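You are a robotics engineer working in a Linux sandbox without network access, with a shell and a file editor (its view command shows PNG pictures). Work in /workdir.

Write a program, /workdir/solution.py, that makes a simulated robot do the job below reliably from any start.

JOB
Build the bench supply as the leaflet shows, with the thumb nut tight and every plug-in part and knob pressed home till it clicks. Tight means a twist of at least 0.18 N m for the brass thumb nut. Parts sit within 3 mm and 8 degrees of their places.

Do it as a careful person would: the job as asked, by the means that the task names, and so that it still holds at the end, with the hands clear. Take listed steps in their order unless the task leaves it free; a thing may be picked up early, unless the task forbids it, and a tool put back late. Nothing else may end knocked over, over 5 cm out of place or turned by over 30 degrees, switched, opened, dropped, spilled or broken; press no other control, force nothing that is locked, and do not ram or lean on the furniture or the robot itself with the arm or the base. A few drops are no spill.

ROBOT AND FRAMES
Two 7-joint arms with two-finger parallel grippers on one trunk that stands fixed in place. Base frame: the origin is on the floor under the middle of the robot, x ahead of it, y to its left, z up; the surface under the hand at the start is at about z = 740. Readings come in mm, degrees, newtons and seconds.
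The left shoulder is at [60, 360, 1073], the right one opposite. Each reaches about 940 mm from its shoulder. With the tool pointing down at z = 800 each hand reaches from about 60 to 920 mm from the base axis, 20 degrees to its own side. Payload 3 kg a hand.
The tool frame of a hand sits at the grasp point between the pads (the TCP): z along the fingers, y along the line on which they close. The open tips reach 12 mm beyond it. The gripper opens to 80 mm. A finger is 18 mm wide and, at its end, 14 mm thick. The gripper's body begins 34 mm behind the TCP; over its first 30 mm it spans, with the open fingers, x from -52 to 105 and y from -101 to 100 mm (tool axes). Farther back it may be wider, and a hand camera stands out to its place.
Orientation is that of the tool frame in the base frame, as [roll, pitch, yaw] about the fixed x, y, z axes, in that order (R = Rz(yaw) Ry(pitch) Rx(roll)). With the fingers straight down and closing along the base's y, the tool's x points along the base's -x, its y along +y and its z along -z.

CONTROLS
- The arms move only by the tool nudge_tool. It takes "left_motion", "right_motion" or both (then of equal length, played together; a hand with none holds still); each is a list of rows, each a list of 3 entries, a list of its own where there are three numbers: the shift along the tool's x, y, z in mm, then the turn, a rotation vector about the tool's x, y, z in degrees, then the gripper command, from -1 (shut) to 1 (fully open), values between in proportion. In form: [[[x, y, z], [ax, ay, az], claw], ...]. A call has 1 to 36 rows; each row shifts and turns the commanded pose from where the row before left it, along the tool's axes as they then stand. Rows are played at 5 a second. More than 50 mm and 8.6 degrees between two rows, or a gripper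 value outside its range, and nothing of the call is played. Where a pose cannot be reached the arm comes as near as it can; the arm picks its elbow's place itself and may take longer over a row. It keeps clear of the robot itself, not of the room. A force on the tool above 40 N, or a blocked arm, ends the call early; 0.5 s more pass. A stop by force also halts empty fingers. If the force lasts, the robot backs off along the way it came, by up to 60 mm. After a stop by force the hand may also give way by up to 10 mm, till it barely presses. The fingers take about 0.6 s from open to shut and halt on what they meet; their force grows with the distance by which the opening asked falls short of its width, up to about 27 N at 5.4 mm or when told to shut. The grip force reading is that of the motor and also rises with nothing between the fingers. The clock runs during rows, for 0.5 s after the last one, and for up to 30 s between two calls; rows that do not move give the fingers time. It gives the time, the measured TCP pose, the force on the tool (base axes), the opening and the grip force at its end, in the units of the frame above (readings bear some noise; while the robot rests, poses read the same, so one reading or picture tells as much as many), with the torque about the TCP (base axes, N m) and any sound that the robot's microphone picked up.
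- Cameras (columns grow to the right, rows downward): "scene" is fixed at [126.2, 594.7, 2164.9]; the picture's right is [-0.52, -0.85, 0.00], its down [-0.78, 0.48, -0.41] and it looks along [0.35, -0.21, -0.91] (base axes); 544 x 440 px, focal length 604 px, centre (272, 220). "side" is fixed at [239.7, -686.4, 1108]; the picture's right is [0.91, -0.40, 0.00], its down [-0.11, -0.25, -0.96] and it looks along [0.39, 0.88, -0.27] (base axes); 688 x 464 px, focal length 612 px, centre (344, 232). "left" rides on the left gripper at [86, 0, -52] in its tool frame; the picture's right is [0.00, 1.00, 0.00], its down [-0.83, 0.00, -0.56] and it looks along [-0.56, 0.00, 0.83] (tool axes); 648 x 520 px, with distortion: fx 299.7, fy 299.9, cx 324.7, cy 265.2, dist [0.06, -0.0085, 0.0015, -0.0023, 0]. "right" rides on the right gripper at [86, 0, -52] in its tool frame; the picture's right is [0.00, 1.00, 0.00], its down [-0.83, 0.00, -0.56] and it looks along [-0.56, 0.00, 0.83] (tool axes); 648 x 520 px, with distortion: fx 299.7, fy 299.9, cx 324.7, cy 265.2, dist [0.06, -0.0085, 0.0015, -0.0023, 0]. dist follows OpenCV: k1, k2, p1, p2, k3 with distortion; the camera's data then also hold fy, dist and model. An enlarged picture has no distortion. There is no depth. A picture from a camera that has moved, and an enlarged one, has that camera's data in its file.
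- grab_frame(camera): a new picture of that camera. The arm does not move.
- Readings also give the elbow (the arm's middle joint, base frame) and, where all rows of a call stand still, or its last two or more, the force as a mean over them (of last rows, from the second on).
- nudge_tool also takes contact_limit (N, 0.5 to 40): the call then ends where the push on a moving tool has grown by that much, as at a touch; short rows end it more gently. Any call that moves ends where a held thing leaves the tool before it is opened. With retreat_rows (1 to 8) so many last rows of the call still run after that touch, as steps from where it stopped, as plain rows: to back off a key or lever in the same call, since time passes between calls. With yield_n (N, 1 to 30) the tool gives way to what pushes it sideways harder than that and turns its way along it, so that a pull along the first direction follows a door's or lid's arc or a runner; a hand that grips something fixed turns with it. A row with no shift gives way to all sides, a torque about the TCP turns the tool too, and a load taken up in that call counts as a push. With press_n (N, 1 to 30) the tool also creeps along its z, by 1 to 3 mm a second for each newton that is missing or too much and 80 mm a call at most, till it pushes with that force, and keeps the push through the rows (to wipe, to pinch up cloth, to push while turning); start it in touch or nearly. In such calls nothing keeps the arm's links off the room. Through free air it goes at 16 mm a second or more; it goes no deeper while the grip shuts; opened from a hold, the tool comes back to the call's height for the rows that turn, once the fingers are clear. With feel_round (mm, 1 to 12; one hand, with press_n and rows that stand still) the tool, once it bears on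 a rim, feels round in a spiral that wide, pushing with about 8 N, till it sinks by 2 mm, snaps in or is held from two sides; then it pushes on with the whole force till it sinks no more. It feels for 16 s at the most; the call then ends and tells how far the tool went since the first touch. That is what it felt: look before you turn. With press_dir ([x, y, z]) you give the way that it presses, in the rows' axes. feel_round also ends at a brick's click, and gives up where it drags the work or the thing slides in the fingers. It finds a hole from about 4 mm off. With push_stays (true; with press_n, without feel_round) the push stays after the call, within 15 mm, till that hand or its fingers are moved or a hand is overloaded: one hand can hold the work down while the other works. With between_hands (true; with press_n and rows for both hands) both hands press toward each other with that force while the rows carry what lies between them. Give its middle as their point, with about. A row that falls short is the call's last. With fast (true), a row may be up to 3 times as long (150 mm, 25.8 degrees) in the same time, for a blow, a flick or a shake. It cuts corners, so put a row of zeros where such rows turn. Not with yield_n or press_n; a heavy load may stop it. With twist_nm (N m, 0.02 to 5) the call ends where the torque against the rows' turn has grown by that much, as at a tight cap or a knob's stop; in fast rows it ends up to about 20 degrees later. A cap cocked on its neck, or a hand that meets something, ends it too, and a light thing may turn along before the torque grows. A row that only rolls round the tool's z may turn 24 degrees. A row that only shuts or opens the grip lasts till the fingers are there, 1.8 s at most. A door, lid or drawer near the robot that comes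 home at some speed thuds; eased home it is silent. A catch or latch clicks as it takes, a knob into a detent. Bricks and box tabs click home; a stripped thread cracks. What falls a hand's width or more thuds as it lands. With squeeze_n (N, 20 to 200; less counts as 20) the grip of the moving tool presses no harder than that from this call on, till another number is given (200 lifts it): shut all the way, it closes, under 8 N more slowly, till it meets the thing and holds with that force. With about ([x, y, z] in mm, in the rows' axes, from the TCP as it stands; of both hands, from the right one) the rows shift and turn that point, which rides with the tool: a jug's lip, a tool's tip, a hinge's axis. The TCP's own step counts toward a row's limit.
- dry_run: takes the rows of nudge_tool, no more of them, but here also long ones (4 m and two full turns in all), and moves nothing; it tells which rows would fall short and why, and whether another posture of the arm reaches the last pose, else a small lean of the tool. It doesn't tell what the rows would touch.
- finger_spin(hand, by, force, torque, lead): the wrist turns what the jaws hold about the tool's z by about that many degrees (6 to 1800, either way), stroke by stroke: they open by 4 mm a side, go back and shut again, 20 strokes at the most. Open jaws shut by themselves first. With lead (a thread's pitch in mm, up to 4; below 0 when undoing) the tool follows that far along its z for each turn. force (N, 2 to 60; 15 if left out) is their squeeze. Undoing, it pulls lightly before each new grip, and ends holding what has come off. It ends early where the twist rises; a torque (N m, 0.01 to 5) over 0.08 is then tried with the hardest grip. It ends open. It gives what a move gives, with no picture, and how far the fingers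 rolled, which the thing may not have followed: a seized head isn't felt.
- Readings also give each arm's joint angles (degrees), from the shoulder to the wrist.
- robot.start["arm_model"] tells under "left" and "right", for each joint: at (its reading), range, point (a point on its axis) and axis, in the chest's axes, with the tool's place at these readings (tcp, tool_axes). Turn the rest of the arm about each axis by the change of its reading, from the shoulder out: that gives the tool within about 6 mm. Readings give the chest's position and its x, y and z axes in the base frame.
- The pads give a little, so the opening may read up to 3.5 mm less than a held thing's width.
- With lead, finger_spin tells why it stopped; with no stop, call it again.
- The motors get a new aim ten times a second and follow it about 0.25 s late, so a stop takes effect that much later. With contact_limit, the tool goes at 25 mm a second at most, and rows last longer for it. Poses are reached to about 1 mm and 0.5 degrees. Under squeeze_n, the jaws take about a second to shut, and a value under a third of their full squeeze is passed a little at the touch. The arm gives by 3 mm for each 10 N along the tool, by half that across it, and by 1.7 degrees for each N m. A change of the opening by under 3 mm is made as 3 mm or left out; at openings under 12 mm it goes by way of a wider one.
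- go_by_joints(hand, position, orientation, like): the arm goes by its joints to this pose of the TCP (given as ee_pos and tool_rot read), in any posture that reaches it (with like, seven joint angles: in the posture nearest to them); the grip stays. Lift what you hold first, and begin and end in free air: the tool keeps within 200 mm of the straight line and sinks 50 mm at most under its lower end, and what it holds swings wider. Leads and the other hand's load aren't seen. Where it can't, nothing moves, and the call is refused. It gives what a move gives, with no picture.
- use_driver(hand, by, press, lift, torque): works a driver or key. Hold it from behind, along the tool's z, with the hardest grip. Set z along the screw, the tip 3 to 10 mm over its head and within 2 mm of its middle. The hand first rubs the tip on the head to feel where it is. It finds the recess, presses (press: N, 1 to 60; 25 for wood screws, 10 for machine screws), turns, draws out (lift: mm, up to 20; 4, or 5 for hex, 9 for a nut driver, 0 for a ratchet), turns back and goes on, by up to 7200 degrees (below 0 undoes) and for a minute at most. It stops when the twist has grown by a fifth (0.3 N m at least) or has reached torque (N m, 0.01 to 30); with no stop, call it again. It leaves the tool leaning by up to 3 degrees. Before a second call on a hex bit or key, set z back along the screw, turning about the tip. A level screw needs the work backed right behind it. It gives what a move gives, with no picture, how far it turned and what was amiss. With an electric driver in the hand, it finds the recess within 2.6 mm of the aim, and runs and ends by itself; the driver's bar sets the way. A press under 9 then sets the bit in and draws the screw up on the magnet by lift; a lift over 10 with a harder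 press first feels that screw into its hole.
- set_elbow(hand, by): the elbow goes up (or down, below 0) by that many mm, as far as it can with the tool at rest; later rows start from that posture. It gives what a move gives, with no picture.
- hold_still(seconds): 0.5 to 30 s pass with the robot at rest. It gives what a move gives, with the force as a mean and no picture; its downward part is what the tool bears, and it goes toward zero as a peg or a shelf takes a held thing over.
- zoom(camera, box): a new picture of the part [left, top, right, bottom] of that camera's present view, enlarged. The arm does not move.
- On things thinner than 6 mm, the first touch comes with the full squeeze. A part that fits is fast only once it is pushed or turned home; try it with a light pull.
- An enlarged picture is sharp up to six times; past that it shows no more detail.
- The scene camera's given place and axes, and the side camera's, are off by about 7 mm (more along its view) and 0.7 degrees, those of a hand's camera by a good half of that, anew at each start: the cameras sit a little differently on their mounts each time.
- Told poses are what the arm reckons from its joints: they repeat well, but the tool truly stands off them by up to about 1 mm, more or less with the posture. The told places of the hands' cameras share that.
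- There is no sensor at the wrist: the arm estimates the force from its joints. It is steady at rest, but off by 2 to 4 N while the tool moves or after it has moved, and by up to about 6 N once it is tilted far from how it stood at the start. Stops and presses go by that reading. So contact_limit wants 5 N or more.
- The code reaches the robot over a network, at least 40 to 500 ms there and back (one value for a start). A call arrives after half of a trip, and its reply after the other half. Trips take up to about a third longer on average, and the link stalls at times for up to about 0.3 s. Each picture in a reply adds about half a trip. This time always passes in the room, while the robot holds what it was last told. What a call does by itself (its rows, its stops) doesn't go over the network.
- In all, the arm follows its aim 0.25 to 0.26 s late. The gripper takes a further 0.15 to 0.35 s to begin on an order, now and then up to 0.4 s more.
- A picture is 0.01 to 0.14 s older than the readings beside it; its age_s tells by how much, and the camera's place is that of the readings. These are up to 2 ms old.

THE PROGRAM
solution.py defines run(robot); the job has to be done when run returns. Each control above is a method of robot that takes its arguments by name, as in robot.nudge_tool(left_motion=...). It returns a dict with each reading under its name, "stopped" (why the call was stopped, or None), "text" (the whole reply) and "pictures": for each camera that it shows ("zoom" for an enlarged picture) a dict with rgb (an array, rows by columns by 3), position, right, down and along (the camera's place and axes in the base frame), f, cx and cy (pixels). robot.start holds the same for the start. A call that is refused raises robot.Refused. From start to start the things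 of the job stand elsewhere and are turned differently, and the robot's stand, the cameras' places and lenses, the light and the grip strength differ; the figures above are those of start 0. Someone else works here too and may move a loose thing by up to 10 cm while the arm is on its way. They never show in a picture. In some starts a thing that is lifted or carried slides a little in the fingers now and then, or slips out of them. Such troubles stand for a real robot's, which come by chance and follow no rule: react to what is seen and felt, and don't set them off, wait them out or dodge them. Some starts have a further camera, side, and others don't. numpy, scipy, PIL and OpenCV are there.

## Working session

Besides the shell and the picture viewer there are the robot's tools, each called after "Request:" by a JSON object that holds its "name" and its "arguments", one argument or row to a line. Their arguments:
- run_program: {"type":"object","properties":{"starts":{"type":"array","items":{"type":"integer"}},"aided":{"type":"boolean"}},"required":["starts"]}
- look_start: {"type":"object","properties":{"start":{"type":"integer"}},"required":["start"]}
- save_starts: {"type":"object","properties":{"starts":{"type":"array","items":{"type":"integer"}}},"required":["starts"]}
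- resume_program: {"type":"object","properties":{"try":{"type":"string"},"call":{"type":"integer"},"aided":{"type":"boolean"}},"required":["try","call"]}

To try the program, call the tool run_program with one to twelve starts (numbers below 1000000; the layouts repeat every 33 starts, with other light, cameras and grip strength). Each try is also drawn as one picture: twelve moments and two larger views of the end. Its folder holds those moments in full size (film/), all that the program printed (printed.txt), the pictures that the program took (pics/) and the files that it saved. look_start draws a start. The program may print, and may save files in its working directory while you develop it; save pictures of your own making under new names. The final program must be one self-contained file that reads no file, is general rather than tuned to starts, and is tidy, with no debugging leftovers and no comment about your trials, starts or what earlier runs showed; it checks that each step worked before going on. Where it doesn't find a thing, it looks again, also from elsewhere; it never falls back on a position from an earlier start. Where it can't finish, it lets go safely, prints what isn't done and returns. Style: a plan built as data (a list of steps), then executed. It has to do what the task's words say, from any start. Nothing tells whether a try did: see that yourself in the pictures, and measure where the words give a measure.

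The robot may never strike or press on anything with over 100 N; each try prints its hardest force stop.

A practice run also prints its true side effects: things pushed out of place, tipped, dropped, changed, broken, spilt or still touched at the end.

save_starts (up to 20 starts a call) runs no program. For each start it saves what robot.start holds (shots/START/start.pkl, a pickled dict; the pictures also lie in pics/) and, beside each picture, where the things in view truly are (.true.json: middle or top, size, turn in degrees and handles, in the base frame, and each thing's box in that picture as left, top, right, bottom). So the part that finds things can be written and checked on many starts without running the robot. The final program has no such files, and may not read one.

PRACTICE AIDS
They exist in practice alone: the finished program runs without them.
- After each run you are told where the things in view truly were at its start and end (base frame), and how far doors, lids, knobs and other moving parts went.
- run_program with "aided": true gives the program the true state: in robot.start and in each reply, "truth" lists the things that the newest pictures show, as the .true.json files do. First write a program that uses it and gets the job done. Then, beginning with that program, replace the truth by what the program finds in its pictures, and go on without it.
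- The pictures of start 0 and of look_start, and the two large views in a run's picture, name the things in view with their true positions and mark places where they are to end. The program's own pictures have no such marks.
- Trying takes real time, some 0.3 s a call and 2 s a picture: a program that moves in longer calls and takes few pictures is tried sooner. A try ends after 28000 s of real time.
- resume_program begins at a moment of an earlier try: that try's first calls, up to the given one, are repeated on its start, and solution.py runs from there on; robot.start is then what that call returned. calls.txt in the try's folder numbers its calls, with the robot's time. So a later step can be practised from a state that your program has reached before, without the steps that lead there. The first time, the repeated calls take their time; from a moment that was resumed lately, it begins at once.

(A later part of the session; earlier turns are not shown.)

View /workdir/pics/a.png

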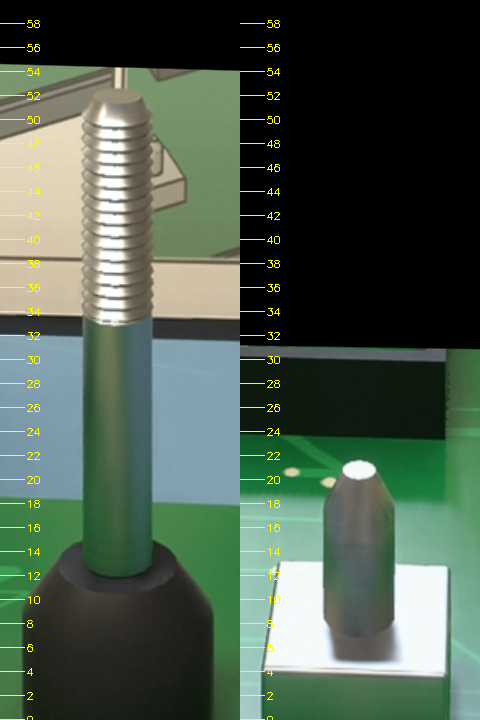

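```bash
cd /workdir; ls -la . src dev runs
```

```text
.:
total 48
drwxr-xr-x  8 agent agent 4096 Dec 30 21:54 .
drwxr-xr-x 22 root  root  4096 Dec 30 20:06 ..
drwxr-xr-x  2 agent agent 4096 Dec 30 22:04 dev
drwxr-xr-x  2 agent agent 4096 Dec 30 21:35 pics
drwxr-xr-x 11 agent agent 4096 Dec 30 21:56 runs
drwxr-xr-x 14 agent agent 4096 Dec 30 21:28 shots
-rw-r--r--  1 agent agent 8909 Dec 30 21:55 solution.py
drwxr-xr-x  2 agent agent 4096 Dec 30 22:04 src
drwxr-xr-x  3 agent agent 4096 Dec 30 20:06 start0

dev:
total 56
drwxr-xr-x 2 agent agent 4096 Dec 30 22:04 .
drwxr-xr-x 8 agent agent 4096 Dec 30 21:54 ..
-rw-r--r-- 1 agent agent 3125 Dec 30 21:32 base.py
-rw-r--r-- 1 agent agent 2235 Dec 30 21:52 board_par.json
-rw-r--r-- 1 agent agent  176 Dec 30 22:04 calL.npy
-rw-r--r-- 1 agent agent  176 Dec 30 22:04 calR.npy
-rw-r--r-- 1 agent agent 2278 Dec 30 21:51 calib.py
-rw-r--r-- 1 agent agent 2941 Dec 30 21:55 collect1.py
-rw-r--r-- 1 agent agent 4414 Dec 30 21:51 meas.py
-rw-r--r-- 1 agent agent 2335 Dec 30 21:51 meas_board.py
-rw-r--r-- 1 agent agent  898 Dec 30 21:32 mont.py
-rw-r--r-- 1 agent agent 1102 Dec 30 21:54 reach.py
-rw-r--r-- 1 agent agent 1286 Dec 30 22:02 room_overlay.py

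runs:
total 44
drwxr-xr-x 11 agent agent 4096 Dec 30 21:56 .
drwxr-xr-x  8 agent agent 4096 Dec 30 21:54 ..
drwxr-xr-x  3 agent agent 4096 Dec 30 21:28 002_start1
drwxr-xr-x  4 agent agent 4096 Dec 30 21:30 003_start0
drwxr-xr-x  4 agent agent 4096 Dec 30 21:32 004_start0
drwxr-xr-x  4 agent agent 4096 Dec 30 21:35 005_start0
drwxr-xr-x  4 agent agent 4096 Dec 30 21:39 006_start0
drwxr-xr-x  4 agent agent 4096 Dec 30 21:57 007_start0
drwxr-xr-x  4 agent agent 4096 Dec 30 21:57 007_start1
drwxr-xr-x  4 agent agent 4096 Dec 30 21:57 007_start5
drwxr-xr-x  4 agent agent 4096 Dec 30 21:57 007_start6

src:
total 24
drwxr-xr-x 2 agent agent 4096 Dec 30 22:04 .
drwxr-xr-x 8 agent agent 4096 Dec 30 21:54 ..
-rw-r--r-- 1 agent agent 2502 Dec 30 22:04 a_head.py
-rw-r--r-- 1 agent agent 6010 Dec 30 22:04 b_shape.py
-rw-r--r-- 1 agent agent 3504 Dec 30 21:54 d_arm.py
```

```bash
cd /workdir; cat src/a_head.py src/b_shape.py src/d_arm.py
```

```text
"""Builds the bench supply that the leaflet shows.

The hand cameras are calibrated on the board, and parts are found by matching solid models to
pictures. Parts that lie on their side are righted by passing them from the right hand to the
left, which fits everything. The job is the list PLAN; each step is checked before the next.
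Units: mm, degrees, newtons. A pose is a 4 x 4 matrix.
"""
import itertools
from dataclasses import dataclass, field
from functools import cached_property

import cv2
import numpy as np
from scipy.optimize import least_squares
from scipy.spatial import ConvexHull
from scipy.spatial.transform import Rotation


class Trouble(Exception):
    """An action did not have the intended result."""


# ---------------------------------------------------------------- poses

X, Y, Z = np.eye(3)


def unit(v):
    v = np.asarray(v, float)
    return v / (np.linalg.norm(v, axis=-1, keepdims=True) + 1e-12)


def frame(rotation=None, at=(0, 0, 0)):
    pose = np.eye(4)
    if rotation is not None:
        pose[:3, :3] = rotation
    pose[:3, 3] = at
    return pose


def shift(*by):
    return frame(at=np.ravel(by))


def turn(axis, degrees):
    return frame(cv2.Rodrigues(np.radians(degrees) * np.asarray(axis, float))[0])


def nudged(step):
    """The pose given by three shifts and a rotation vector."""
    return shift(step[:3]) @ turn(step[3:], 1)


def inverse(pose):
    return frame(pose[:3, :3].T, -pose[:3, :3].T @ pose[:3, 3])


def step_of(pose):
    """The three shifts and the rotation vector of a pose."""
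    return np.r_[pose[:3, 3], Rotation.from_matrix(pose[:3, :3]).as_rotvec(degrees=True)]


def gap(a, b):
    """Distance and angle between two poses."""
    step = step_of(inverse(a) @ b)
    return np.linalg.norm(step[:3]), np.linalg.norm(step[3:])


def carry(pose, points):
    return np.asarray(points, float) @ pose[:3, :3].T + pose[:3, 3]


def angle(a, b):
    return np.degrees(np.arccos(np.clip(unit(a) @ unit(b), -1, 1)))


def swing(a, b):
    """The least turn that takes direction a to direction b."""
    axis = np.cross(unit(a), unit(b))
    if np.linalg.norm(axis) < 1e-6:
        axis = np.cross(a, np.roll(a, 1) * [1, -1, 2])
    return turn(unit(axis), angle(a, b))


def heading(pose):
    return np.degrees(np.arctan2(pose[1, 0], pose[0, 0]))


DOWN = turn(Y, 180)


def pointing(yaw, lean=0):
    """The tool pointing down, turned by yaw; a positive lean raises its camera."""
    return turn(Z, yaw) @ turn(Y, lean) @ DOWN


# ---------------------------------------------------------------- shapes

@dataclass
class Solid:
    """A convex piece of a shape. Its paint names a colour of PAINTS, if it has a telling one."""
    corners: np.ndarray
    paint: str = None
    bevel: float = 0.0
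    outlined: bool = True

    def moved(self, pose):
        return Solid(carry(pose, self.corners), self.paint, self.bevel, self.outlined)


def cuboid(size, at=(0, 0, 0), paint=None, **more):
    signs = np.array(list(itertools.product((-0.5, 0.5), repeat=3)))
    return Solid(signs * size + at, paint, **more)


def lathed(profile, paint=None, at=(0, 0, 0), sides=28, **more):
    """A solid of revolution about z, from (radius, height) pairs."""
    around = np.arange(sides) * 2 * np.pi / sides
    rings = [np.c_[r * np.cos(around), r * np.sin(around), np.full(sides, z)] for r, z in profile]
    return Solid(np.vstack(rings) + at, paint, **more)


def drum(radius, low, high, paint=None, **more):
    return lathed([(radius, low), (radius, high)], paint, **more)


def spread(amounts):
    """Deals samples out to items by their amounts: each sample's item and its place in 0..1."""
    ends = np.cumsum(amounts)
    marks = np.arange(0.5, ends[-1])
    item = np.searchsorted(ends, marks)
    return item, (ends[item] - marks) / np.asarray(amounts)[item]


class Shape:
    """Convex solids, sampled along their edges and over their faces."""

    def __init__(self, solids, edge_step=2.0, face_step=3.0):
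        self.corners = np.vstack([solid.corners for solid in solids])
        hulls = [ConvexHull(solid.corners) for solid in solids]
        self.planes = [np.unique(hull.equations.round(4), axis=0) for hull in hulls]
        edges, faces = [], []
        for number, (solid, hull) in enumerate(zip(solids, hulls)):
            samples = self.sample_faces(solid, hull, face_step)
            faces.append(samples[self.exposed(samples[:, :3], number)])
            if solid.outlined:
                samples = self.sample_edges(solid, hull, edge_step)
                samples = samples[self.exposed(samples[:, :3], number)]
                samples[:, :3] -= 0.29 * solid.bevel * (samples[:, 6:9] + samples[:, 9:12])
                edges.append(samples)
        self.edge, self.along, self.left, self.right = np.split(np.vstack(edges), 4, axis=1)
        self.crease = (self.left * self.right).sum(1) < 0.8
        faces = np.vstack(faces)
        self.face, self.normal, self.paint = faces[:, :3], faces[:, 3:6], faces[:, 6].astype(int)
        self.patch = face_step ** 2

    @staticmethod
    def sample_faces(solid, hull, step):
        a, b, c = hull.points[hull.simplices].transpose(1, 0, 2)
        item, place = spread(np.linalg.norm(np.cross(b - a, c - a), axis=1) / 2 / step ** 2)
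        out, across = np.sqrt(place)[:, None], (np.arange(len(item)) * 0.618034 % 1)[:, None]
        points = a[item] + out * ((b - a)[item] + across * (c - b)[item])
        paint = list(PAINTS).index(solid.paint) if solid.paint else len(PAINTS)
        return np.c_[points, hull.equations[item, :3], np.full(len(item), paint)]

    @staticmethod
    def sample_edges(solid, hull, step):
        normals = hull.equations[:, :3]
        lines = np.array([np.r_[hull.points[np.delete(simplex, k)].ravel(), normals[i], normals[j]]
                          for i, simplex in enumerate(hull.simplices)
                          for k, j in enumerate(hull.neighbors[i])
                          if j > i and normals[i] @ normals[j] < 0.9999])
        run = lines[:, 3:6] - lines[:, :3]
        item, place = spread(np.linalg.norm(run, axis=1) / step)
        return np.c_[lines[item, :3] + place[:, None] * run[item], unit(run)[item], lines[item, 6:]]

    def exposed(self, points, own):
        outside = np.ones(len(points), bool)
        for number, planes in enumerate(self.planes):
            if number != own:
                outside &= (points @ planes[:, :3].T + planes[:, 3]).max(1) > 0.02
        return outside

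    def unblocked(self, points, eye):
        """Which points the shape itself does not hide from an eye."""
        free = np.ones(len(points), bool)
        for planes in self.planes:
            start = points @ planes[:, :3].T + planes[:, 3]
            rate = planes[:, :3] @ eye + planes[:, 3] - start
            crossing = -start / np.where(abs(rate) < 1e-9, 1e-9, rate)
            enter = np.where(rate <= -1e-9, crossing, 0).max(1).clip(0)
            leave = np.where(rate > -1e-9, crossing, 1).min(1)
            free &= (leave - enter) * np.linalg.norm(eye - points, axis=1) < 1.0
        return free

    def edges_from(self, eye):
        """The edge samples that show from an eye, and which of them lie on the outline."""
        sight = unit(eye - self.edge)
        left, right = (sight * self.left).sum(1), (sight * self.right).sum(1)
        outline = (left > 0) != (right > 0)
        shown = np.flatnonzero(outline | self.crease & (left > 0))
        shown = shown[self.unblocked(self.edge[shown], eye)]
        return shown, outline[shown]

    @cached_property
    def aspects(self):
        """For directions all round: samples of the edges and faces that show, with weights."""
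        index = np.arange(240) + 0.5
        height, around = 1 - index / 120, index * 2.399963
        across = np.sqrt(1 - height ** 2)
        directions = np.c_[across * np.cos(around), across * np.sin(around), height]
        edges, faces, areas = [], [], []
        for direction in directions:
            eye = direction * 7 * abs(self.corners).max()
            shown, outline = self.edges_from(eye)
            edges.append(shown[spread(90 * (1 + outline) / (1 + outline).sum())[0]])
            area = (unit(eye - self.face) * self.normal).sum(1).clip(0)
            area *= self.unblocked(self.face, eye)
            faces.append(spread(140 * area / area.sum())[0])
            areas.append(area.sum() * self.patch)
        return directions, np.array(edges), np.array(faces), np.array(areas)


# ---------------------------------------------------------------- arms

class Linkage:
    """An arm's kinematics, to foresee what it reaches and in which posture."""

    def __init__(self, model, chest):
        self.zero = np.array(model['at'], float)
        self.low, self.high = np.array(model['range'], float).T
        self.points = carry(chest, model['point'])
        self.axes = unit(model['axis']) @ chest[:3, :3].T
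        self.tool = chest @ frame(Rotation.from_matrix(np.transpose(model['tool_axes'])).as_matrix(),
                                  model['tcp'])

    def forward(self, joints):
        """The tool's pose, and a point and the axis of each joint."""
        moved, points, axes = np.eye(4), [], []
        for point, axis, by in zip(self.points, self.axes, joints - self.zero):
            points.append(moved[:3, :3] @ point + moved[:3, 3])
            axes.append(moved[:3, :3] @ axis)
            joint = turn(axis, by)
            joint[:3, 3] = point - joint[:3, :3] @ point
            moved = moved @ joint
        return moved @ self.tool, np.array(points), np.array(axes)

    def slack(self, joints):
        return np.minimum(joints - self.low, self.high - joints)

    def descend(self, goal, joints):
        """Joint angles for a pose, near the given ones, with the elbow up and off the limits."""
        joints = np.array(joints, float)
        for _ in range(60):
            pose, points, axes = self.forward(joints)
            spin = cv2.Rodrigues(goal[:3, :3] @ pose[:3, :3].T)[0].ravel()
            miss = np.r_[(goal[:3, 3] - pose[:3, 3]) / 300, spin]
            jacobian = np.vstack([np.cross(axes, pose[:3, 3] - points).T / 300, axes.T])
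            spread = jacobian.T @ np.linalg.inv(jacobian @ jacobian.T + 1e-3 * np.eye(6))
            wish = np.maximum(self.low + 20 - joints, 0) - np.maximum(joints - self.high + 20, 0)
            wish[2] -= 0.25 * joints[2]
            free = np.linalg.svd(jacobian)[2][-1]
            step = np.degrees(spread @ miss) + 0.6 * free * (free @ wish)
            step *= min(1, 20 / (abs(step).max() + 1e-9))
            before, joints = joints, np.clip(joints + step, self.low + 4, self.high - 4)
            if abs(joints - before).max() < 0.08:
                break
        return joints if np.linalg.norm(miss) < 0.005 else None

    def solve(self, goal, near=None):
        """The most comfortable posture for a pose, or None if it is out of reach."""
        if near is not None:
            return self.descend(goal, near)
        wrist = goal[:3, 3] - 210 * goal[:3, 2] - self.points[0]
        if np.linalg.norm(wrist) > 830:
            return None
        bearing = np.degrees(np.arctan2(wrist[1], wrist[0])) * self.axes[0, 2]
        seed = np.array([bearing, 10, 0, 120, 0, 50, 0.0])
        pose, _, axes = self.forward(seed)
        roll = (heading(goal) - heading(pose)) * np.sign(axes[6, 2])
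        rolls = [r for r in roll + 360 * np.arange(-2, 3) if self.low[6] - 50 < r < self.high[6] + 50]
        found = [self.descend(goal, np.r_[seed[:6], np.clip(r, self.low[6] + 8, self.high[6] - 8)])
                 for r in rolls]
        return min((q for q in found if q is not None), key=self.strain, default=None)

    def strain(self, joints):
        """How near a posture comes to the limits, the stretch and a low elbow; 0 is easy."""
        slack = self.slack(joints) - [0, 0, 0, 8, 0, 0, 0]
        return np.maximum(1 - slack / 22, 0).sum() + max(abs(joints[2]) - 30, 0) / 40
```

```bash
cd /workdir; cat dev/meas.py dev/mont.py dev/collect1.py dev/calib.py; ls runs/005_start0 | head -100
```

```text
import numpy as np, cv2, pickle, glob, sys
from scipy.spatial.transform import Rotation as Rot
class Cam:
    def __init__(s, f):
        p = pickle.load(open(f,'rb')); s.p=p; s.name=f
        R=np.array([p['right'],p['down'],p['along']]).T; u,_,v=np.linalg.svd(R); s.R0=u@v; s.C0=np.array(p['position'],float)
        s.f=p['f']; s.c=np.array([p['cx'],p['cy']]); s.rgb=p['rgb']
        s.im=cv2.GaussianBlur(np.sqrt(p['rgb'].astype(np.float32)/255),(0,0),0.8); s.set(np.zeros(6))
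    def set(s,d,fs=1,dc=(0,0)):
        s.R=s.R0@Rot.from_rotvec(np.radians(d[3:])).as_matrix(); s.C=s.C0+s.R0@d[:3]; s.fs=fs; s.dc=np.array(dc)
    def proj(s,P):
        q=(P-s.C)@s.R; return q[:,:2]/q[:,2:]*s.f*s.fs+s.c+s.dc
def seg(a,b,n1,n2=None,n=8,smooth=False):
    a,b=np.array(a,float),np.array(b,float); t=(np.arange(n)+0.7)/(n+0.4)
    n2=n1 if n2 is None else n2
    return np.hstack([a+t[:,None]*(b-a),np.tile(np.r_[(b-a)/np.linalg.norm(b-a),n1,n2,smooth],(n,1))])
Z=np.array([0,0,1.])
def rect(u,v,a,b,z,kind,n=8):
    out=[]
    for (p,q,nn) in (((-1,-1),(1,-1),(0,-1,0)),((1,-1),(1,1),(1,0,0)),((1,1),(-1,1),(0,1,0)),((-1,1),(-1,-1),(-1,0,0))):
        nn=np.array(nn,float)
        n1={'top':Z,'base':nn,'in':-nn}[kind]
        out.append(seg((u+p[0]*a/2,v+p[1]*b/2,z),(u+q[0]*a/2,v+q[1]*b/2,z),n1,n=n))
    return np.vstack(out)
def circ(u,v,r,z,kind,n=24):
    t=np.arange(n)*2*np.pi/n; N=np.c_[np.cos(t),np.sin(t),0*t]; n1={'top':N*0+Z,'base':N,'in':-N}[kind]
    return np.c_[N*r+[u,v,z],-N[:,1],N[:,0],0*t,n1,n1,0*t]
def sides(u,v,r0,r1,z0,z1,n=72,m=4):
    out=[]
    for t in np.arange(n)*2*np.pi/n:
        d=np.pi/n; N=lambda t:np.array([np.cos(t),np.sin(t),(r0-r1)/(z1-z0)])
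        e=np.array([np.cos(t),np.sin(t),0])
        out.append(seg(e*r0+[u,v,z0],e*r1+[u,v,z1],N(t-d),N(t+d),m,True))
    return np.vstack(out)
def posts(u,v,a,b,z0,z1,n=4):
    return np.vstack([seg((u+i*a/2,v+j*b/2,z0),(u+i*a/2,v+j*b/2,z1),(i,0,0),(0,j,0),n) for i in(-1,1) for j in(-1,1)])
def match(c,E,rng):
    P=E[:,:3]; V=c.C-P; V/=np.linalg.norm(V,axis=1)[:,None]
    f1=(V*E[:,6:9]).sum(1); f2=(V*E[:,9:12]).sum(1)
    vis=np.where(E[:,12]>0,(f1>0)!=(f2>0),(f1>0.15)|(f2>0.15))
    uv=c.proj(P); t=c.proj(P+E[:,3:6]*0.1)-uv; t/=np.linalg.norm(t,axis=1)[:,None]+1e-9; n=np.c_[-t[:,1],t[:,0]]
    vis&=(uv>8).all(1)&(uv<[640,512]).all(1)&(((P-c.C)@c.R)[:,2]>20)
    i=np.where(vis)[0]
    if len(i)==0: return i,uv[i],n[i],np.zeros(0)
    sc=c.f/np.median(((P[i]-c.C)@c.R)[:,2]); r=max(2,int(rng*sc+1)); k=np.arange(-r-1,r+1.5,0.5)
    prof=0
    for o in(-2,0,2):
        g=(uv[i,None]+n[i,None]*k[None,:,None]+t[i,None]*o).astype(np.float32)
        prof=prof+cv2.remap(c.im,g[...,0],g[...,1],cv2.INTER_LINEAR,borderMode=cv2.BORDER_REPLICATE)/3
    G=np.linalg.norm(prof[:,2:]-prof[:,:-2],axis=2); k=k[1:-1]
    pk=(G[:,1:-1]>=G[:,2:])&(G[:,1:-1]>G[:,:-2]); S=np.minimum(G[:,1:-1],0.06)*pk*np.exp(-0.5*(k[1:-1]/(0.6*r))**2)
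    j=S.argmax(1)+1; a=np.arange(len(i)); g0,g1,g2=G[a,j-1],G[a,j],G[a,j+1]
    d=k[j]+0.25*(g0-g2)/np.minimum(g0-2*g1+g2,-1e-9)
    ok=(S.max(1)>0)&(g1>0.012)
    return i[ok],(uv[i]+n[i]*d[:,None])[ok],n[i][ok],np.full(ok.sum(),1/sc)
def solve(cams,build,par,free,rngs,setc=None,verbose=True):
    for rng in rngs:
        if setc: setc(par)
        E=build(par); M=[match(c,E,rng) for c in cams]
        def res(par):
            if setc: setc(par)
            E=build(par); return np.concatenate([((c.proj(E[i,:3])-uv)*n).sum(1)*w for c,(i,uv,n,w) in zip(cams,M)])
        r=res(par); J=np.array([(res({**par,k:par[k]+0.01})-r)/0.01 for k in free]).T
        dx=np.zeros(len(free))
        for it in range(6):
            e=r+J@dx; w=1/(1+(e/(0.25*rng+0.03))**2)
            dx=-np.linalg.solve(J.T@(J*w[:,None])+0.03*np.eye(len(free)),J.T@(w*r))
        for k,d in zip(free,dx): par[k]+=d
        if verbose: print(rng,len(r),'med',np.round(np.median(abs(e)),3))
    if setc: setc(par)
    return par
def draw(c,E,s=1):
    im=cv2.resize((255*(c.rgb/255.)**0.7).astype(np.uint8),None,fx=s,fy=s)
    P=E[:,:3]; V=c.C-P; f1=(V*E[:,6:9]).sum(1); f2=(V*E[:,9:12]).sum(1)
    vis=np.where(E[:,12]>0,(f1>0)!=(f2>0),(f1>0)|(f2>0))
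    for u in c.proj(P[vis]):
        if abs(u).max()<5000: cv2.circle(im,tuple(np.int32((u+.5)*s*16-8)),20,(255,0,255),-1,cv2.LINE_AA,4)
    return im
def place(E,R,t):
    E=E.copy(); E[:,:3]=E[:,:3]@R.T+t
    for k in(3,6,9): E[:,k:k+3]=E[:,k:k+3]@R.T
    return E
import sys, pickle, glob, numpy as np, cv2
def load(f):
    if f.endswith('.pkl'): return pickle.load(open(f,'rb'))['rgb']
    return cv2.imread(f)[:,:,::-1]
def mont(fs, cols, out='/workdir/pics/a.png', w=648, rot=True, gain=None, label=True):
    ims=[]
    for f in fs:
        a=load(f) if isinstance(f,str) else f
        if rot: a=a[::-1,::-1]
        a=cv2.resize(np.ascontiguousarray(a),(w,int(w*520/648)),interpolation=cv2.INTER_AREA)
        if gain: a=(255*(a/255.)**gain).astype(np.uint8)
        if label and isinstance(f,str): cv2.putText(a,f.split('/')[-1][:-4],(3,14),0,0.5,(255,255,0),1)
        ims.append(a)
    while len(ims)%cols: ims.append(np.zeros_like(ims[0]))
    cv2.imwrite(out,np.vstack([np.hstack(ims[i:i+cols]) for i in range(0,len(ims),cols)])[:,:,::-1])
if __name__=='__main__':
    mont(sys.argv[4:], int(sys.argv[1]), w=int(sys.argv[2]), gain=float(sys.argv[3]))
import pickle
class Rg:
    def __init__(s, robot):
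        s.robot=robot; s.r=robot.start
        chest=frame(np.transpose(s.r['chest axes']),s.r['chest position'])
        s.L={h:Linkage(s.r['arm_model'][h],chest) for h in('left','right')}; s.w={'left':80,'right':80}
    def pose(s,h): return frame(Rotation.from_euler('xyz',s.r[h+'_tool_rot'],degrees=True).as_matrix(),s.r[h+'_ee_pos'])
    def glide(s,h,path,**kw):
        a=s.pose(h); rows=[]; g=s.w[h]/40-1
        for b in path:
            d,an=gap(a,b); n=int(max(1,np.ceil(d/48),np.ceil(an/8.3))); st=step_of(inverse(a)@b)
            prev=a
            for i in range(1,n+1):
                p=a@nudged(st*i/n); e=step_of(inverse(prev)@p); rows.append([e[:3].tolist(),e[3:].tolist(),g]); prev=p
            a=b
        rows+=[[[0,0,0],[0,0,0],g]]*2
        for i in range(0,len(rows),36): s.r=s.robot.nudge_tool(**{h+'_motion':rows[i:i+36]},**kw)
    def travel(s,h,goal):
        L=s.L[h]; q1=L.solve(goal)
        if q1 is None: print('unreachable',h,goal[:3,3]); return False
        q0=np.array(s.r[h+'_joint angles']); n=int(max(1,abs(q1-q0).max()/7)); z0=s.pose(h)[2,3]
        path=[]
        for i in range(1,n):
            p=L.forward(q0+(q1-q0)*i/n)[0]; p[2,3]=z0+(goal[2,3]-z0)*i/n; path.append(p)
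        s.glide(h,path+[goal]); d,a=gap(s.pose(h),goal)
        dq=np.array(s.r[h+'_joint angles'])-q1
        if d>2 or a>1 or abs(dq).max()>30: print('short',h,goal[:3,3].round(),round(d,1),round(a,1),q1.round(),dq.round(),s.r['stopped'])
        return True
    def shot(s,h,name,box=(0,0,648,520)):
        r=s.robot.zoom(camera=h,box=list(box)); p=dict(r['pictures']['zoom']); p['tool']=s.pose(h); p['hand']=h; p['opening']=s.r[h+'_opening']; p['truth']=s.r.get('truth')
        p['joints']={k:s.r[k+'_joint angles'] for k in s.w}; p['tools']={k:s.pose(k) for k in s.w}
        pickle.dump(p,open(name+'.pkl','wb')); return r
CAM=np.array([86,0,-52.])
def camat(c,R): return shift(np.array(c)-R[:3,:3]@CAM)@R
def run(robot):
    g=Rg(robot); B=np.array(robot.start['truth'][0]['centre']); B[2]=769
    park={'left':shift(330,640,1030)@pointing(0),'right':shift(330,-420,1030)@pointing(0)}
    g.travel('right',park['right'])
    for h,spots in(('left',[(440,270),(440,500),(440,730),(660,700),(660,490),(660,270)]),('right',[(440,-190),(440,40),(640,0),(660,-190)])):
        g.w[h]=2
        for i,(x,y) in enumerate(spots):
            if g.travel(h,camat((x,y,1085),pointing(0,15))): r=g.shot(h,f'{h}_s{i}')
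        for i,(yaw,lean) in enumerate(((0,0),(80,15),(-80,15),(180,0)) if h=='left' else ((10,0),(90,-10),(50,-10),(130,-5))):
            R=pointing(yaw,lean); d=R[:3,:3]@turn(Y,-42)[:3,:3]@Z
            if g.travel(h,camat(B-290*d,R)): g.shot(h,f'{h}_b{i}',(100,40,548,400))
        g.travel(h,park[h])
        for i,w in enumerate((14,60)):
            g.w[h]=w; g.glide(h,[g.pose(h)]*2); g.shot(h,f'{h}_f{i}',(160,270,490,520))
    print(r.keys())
from meas import *
from scipy.optimize import least_squares
def rectify(c,z,S=4):
    gx,gy=np.meshgrid(np.arange(505,730,1/S),np.arange(90,400,1/S))
    uv=c.proj(np.c_[gx.ravel(),gy.ravel(),np.full(gx.size,z)]).reshape(gx.shape+(2,)).astype(np.float32)
    g=cv2.remap(c.rgb[...,0],uv[...,0],uv[...,1],cv2.INTER_LINEAR)
    return g,uv
def hit(c,uv,z):
    d=np.c_[(uv-c.c-c.dc)/(c.f*c.fs),np.ones(len(uv))]@c.R.T
    return (c.C+d*((z-c.C[2])/d[:,2:]))[:,:2]
def calib(cams,extra=False):
    sift=cv2.SIFT_create(contrastThreshold=0.01); F=[]
    for c in cams:
        g,uv=rectify(c,764); k,d=sift.detectAndCompute(g,None)
        xy=np.array([q.pt for q in k],np.float32)
        F.append((xy,cv2.remap(uv,xy[None,:,0],xy[None,:,1],cv2.INTER_LINEAR)[0],d))
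    M=[]
    for i in range(len(cams)):
        for j in range(i):
            m=[a for a,b in cv2.BFMatcher().knnMatch(F[i][2],F[j][2],k=2) if a.distance<0.8*b.distance and np.linalg.norm(F[i][0][a.queryIdx]-F[j][0][a.trainIdx])<60]
            if len(m)<15: continue
            a=np.array([q.queryIdx for q in m]); b=np.array([q.trainIdx for q in m])
            H,ok=cv2.estimateAffine2D(F[i][0][a],F[j][0][b],ransacReprojThreshold=1.5); ok=ok.ravel()>0
            if ok.sum()>12: M.append((i,j,F[i][1][a[ok]].astype(float),F[j][1][b[ok]].astype(float)))
    def res(x):
        for c in cams: c.set(x[:6],*((1+x[7]/100,x[8:10]) if extra else ()))
        return np.concatenate([(hit(cams[i],a,x[6])-hit(cams[j],b,x[6])).ravel() for i,j,a,b in M])
    s=least_squares(res,np.r_[np.zeros(6),764,[0,0,0] if extra else []],loss='soft_l1',f_scale=0.3)
    print(len(M),np.round(s.x,2),'med',np.median(abs(res(s.x))))
    return s.x
if __name__=='__main__':
    cams=[Cam(f) for f in sorted(glob.glob('/workdir/runs/005_start0/board*.pkl'))]
    calib(cams,True)
    for c in cams: c.set(np.zeros(6))
    x=calib(cams); np.save('calL.npy',x)
    ims=[]
    acc=0;w=0
    for c in cams[:16]:
        g,uv=rectify(c,x[6]); im=cv2.remap(c.rgb,uv[...,0],uv[...,1],cv2.INTER_LINEAR).astype(np.float32); im[im.sum(2)==0]=np.nan; ims.append(im[::-1,::-1].transpose(1,0,2))
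    m=np.nan_to_num(np.nanmedian(np.array(ims[4:8]+ims[:1]),0))
    cv2.imwrite('/workdir/pics/a.png',(255*(m/255)**0.7).astype(np.uint8)[...,::-1])
bfuse0.pkl
bfuse1.pkl
bfuse2.pkl
board00.pkl
board01.pkl
board02.pkl
board03.pkl
board04.pkl
board05.pkl
board06.pkl
board07.pkl
board08.pkl
board09.pkl
board10.pkl
board11.pkl
board12.pkl
board13.pkl
board14.pkl
board15.pkl
board16.pkl
board17.pkl
board18.pkl
calls.txt
cap0.pkl
cap1.pkl
cap2.pkl
disc0.pkl
disc1.pkl
disc2.pkl
fan0.pkl
fan1.pkl
fan2.pkl
film
film.png
knob0.pkl
knob1.pkl
knob2.pkl
nut0.pkl
nut1.pkl
nut2.pkl
pics
printed.txt
rboard00.pkl
rboard01.pkl
rboard02.pkl
rect0.pkl
rect1.pkl
rect2.pkl
reg0.pkl
reg1.pkl
reg2.pkl
relay0.pkl
relay1.pkl
relay2.pkl
rfuse0.pkl
rfuse1.pkl
rfuse2.pkl
ring0.pkl
ring1.pkl
ring2.pkl
solution.py
stand0.pkl
stand1.pkl
stand2.pkl
term0.pkl
term1.pkl
term2.pkl
```

View /workdir/start0/pics/000_scene.png

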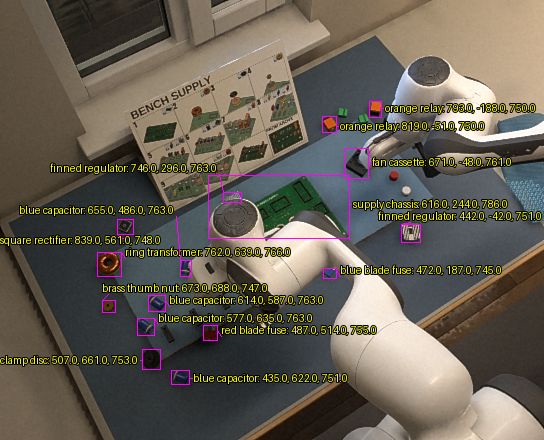

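```bash
cd /workdir/runs/005_start0; python3 ../../dev/mont.py 3 520 0.7 term0.pkl term1.pkl term2.pkl knob0.pkl knob1.pkl knob2.pkl relay0.pkl relay1.pkl relay2.pkl
```

```text
(no output)
```

View /workdir/pics/a.png

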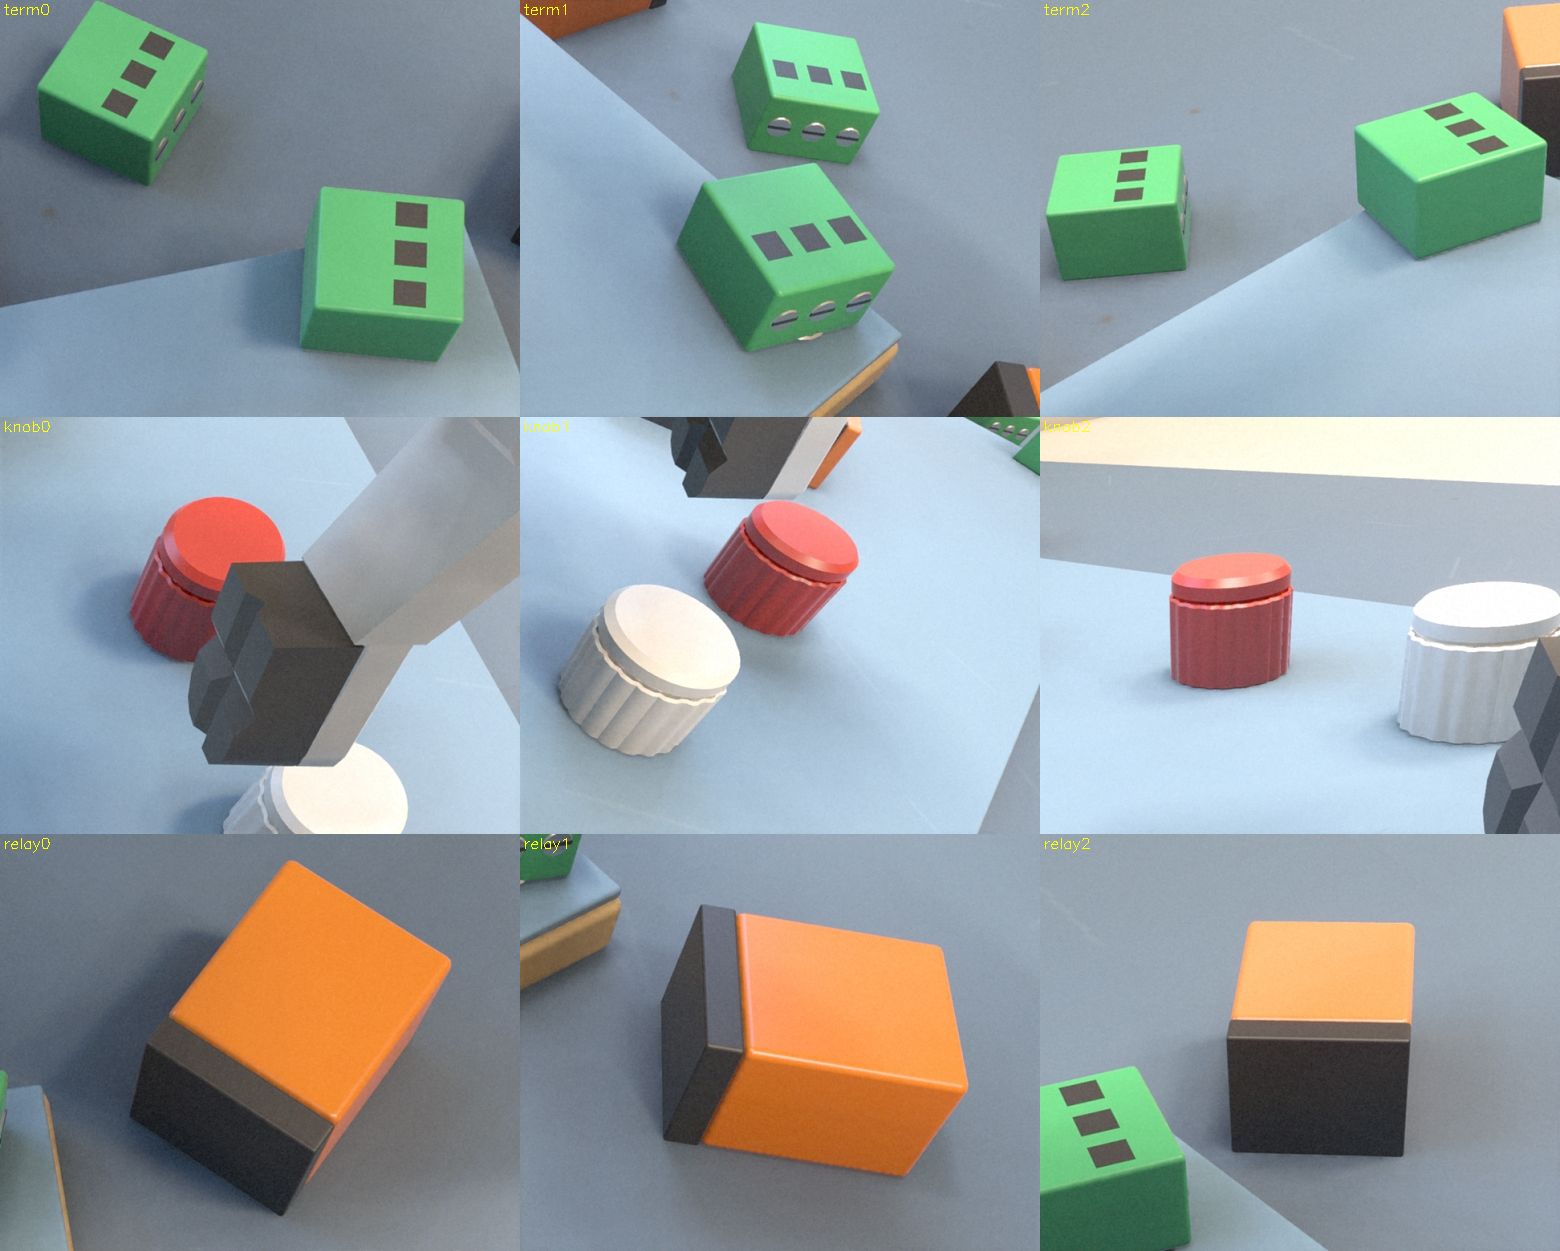

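```bash
cd /workdir/runs/005_start0; python3 ../../dev/mont.py 3 480 0.7 reg0.pkl reg1.pkl reg2.pkl fan0.pkl fan1.pkl fan2.pkl cap0.pkl cap1.pkl cap2.pkl rfuse0.pkl rfuse1.pkl bfuse2.pkl
```

```text
(no output)
```

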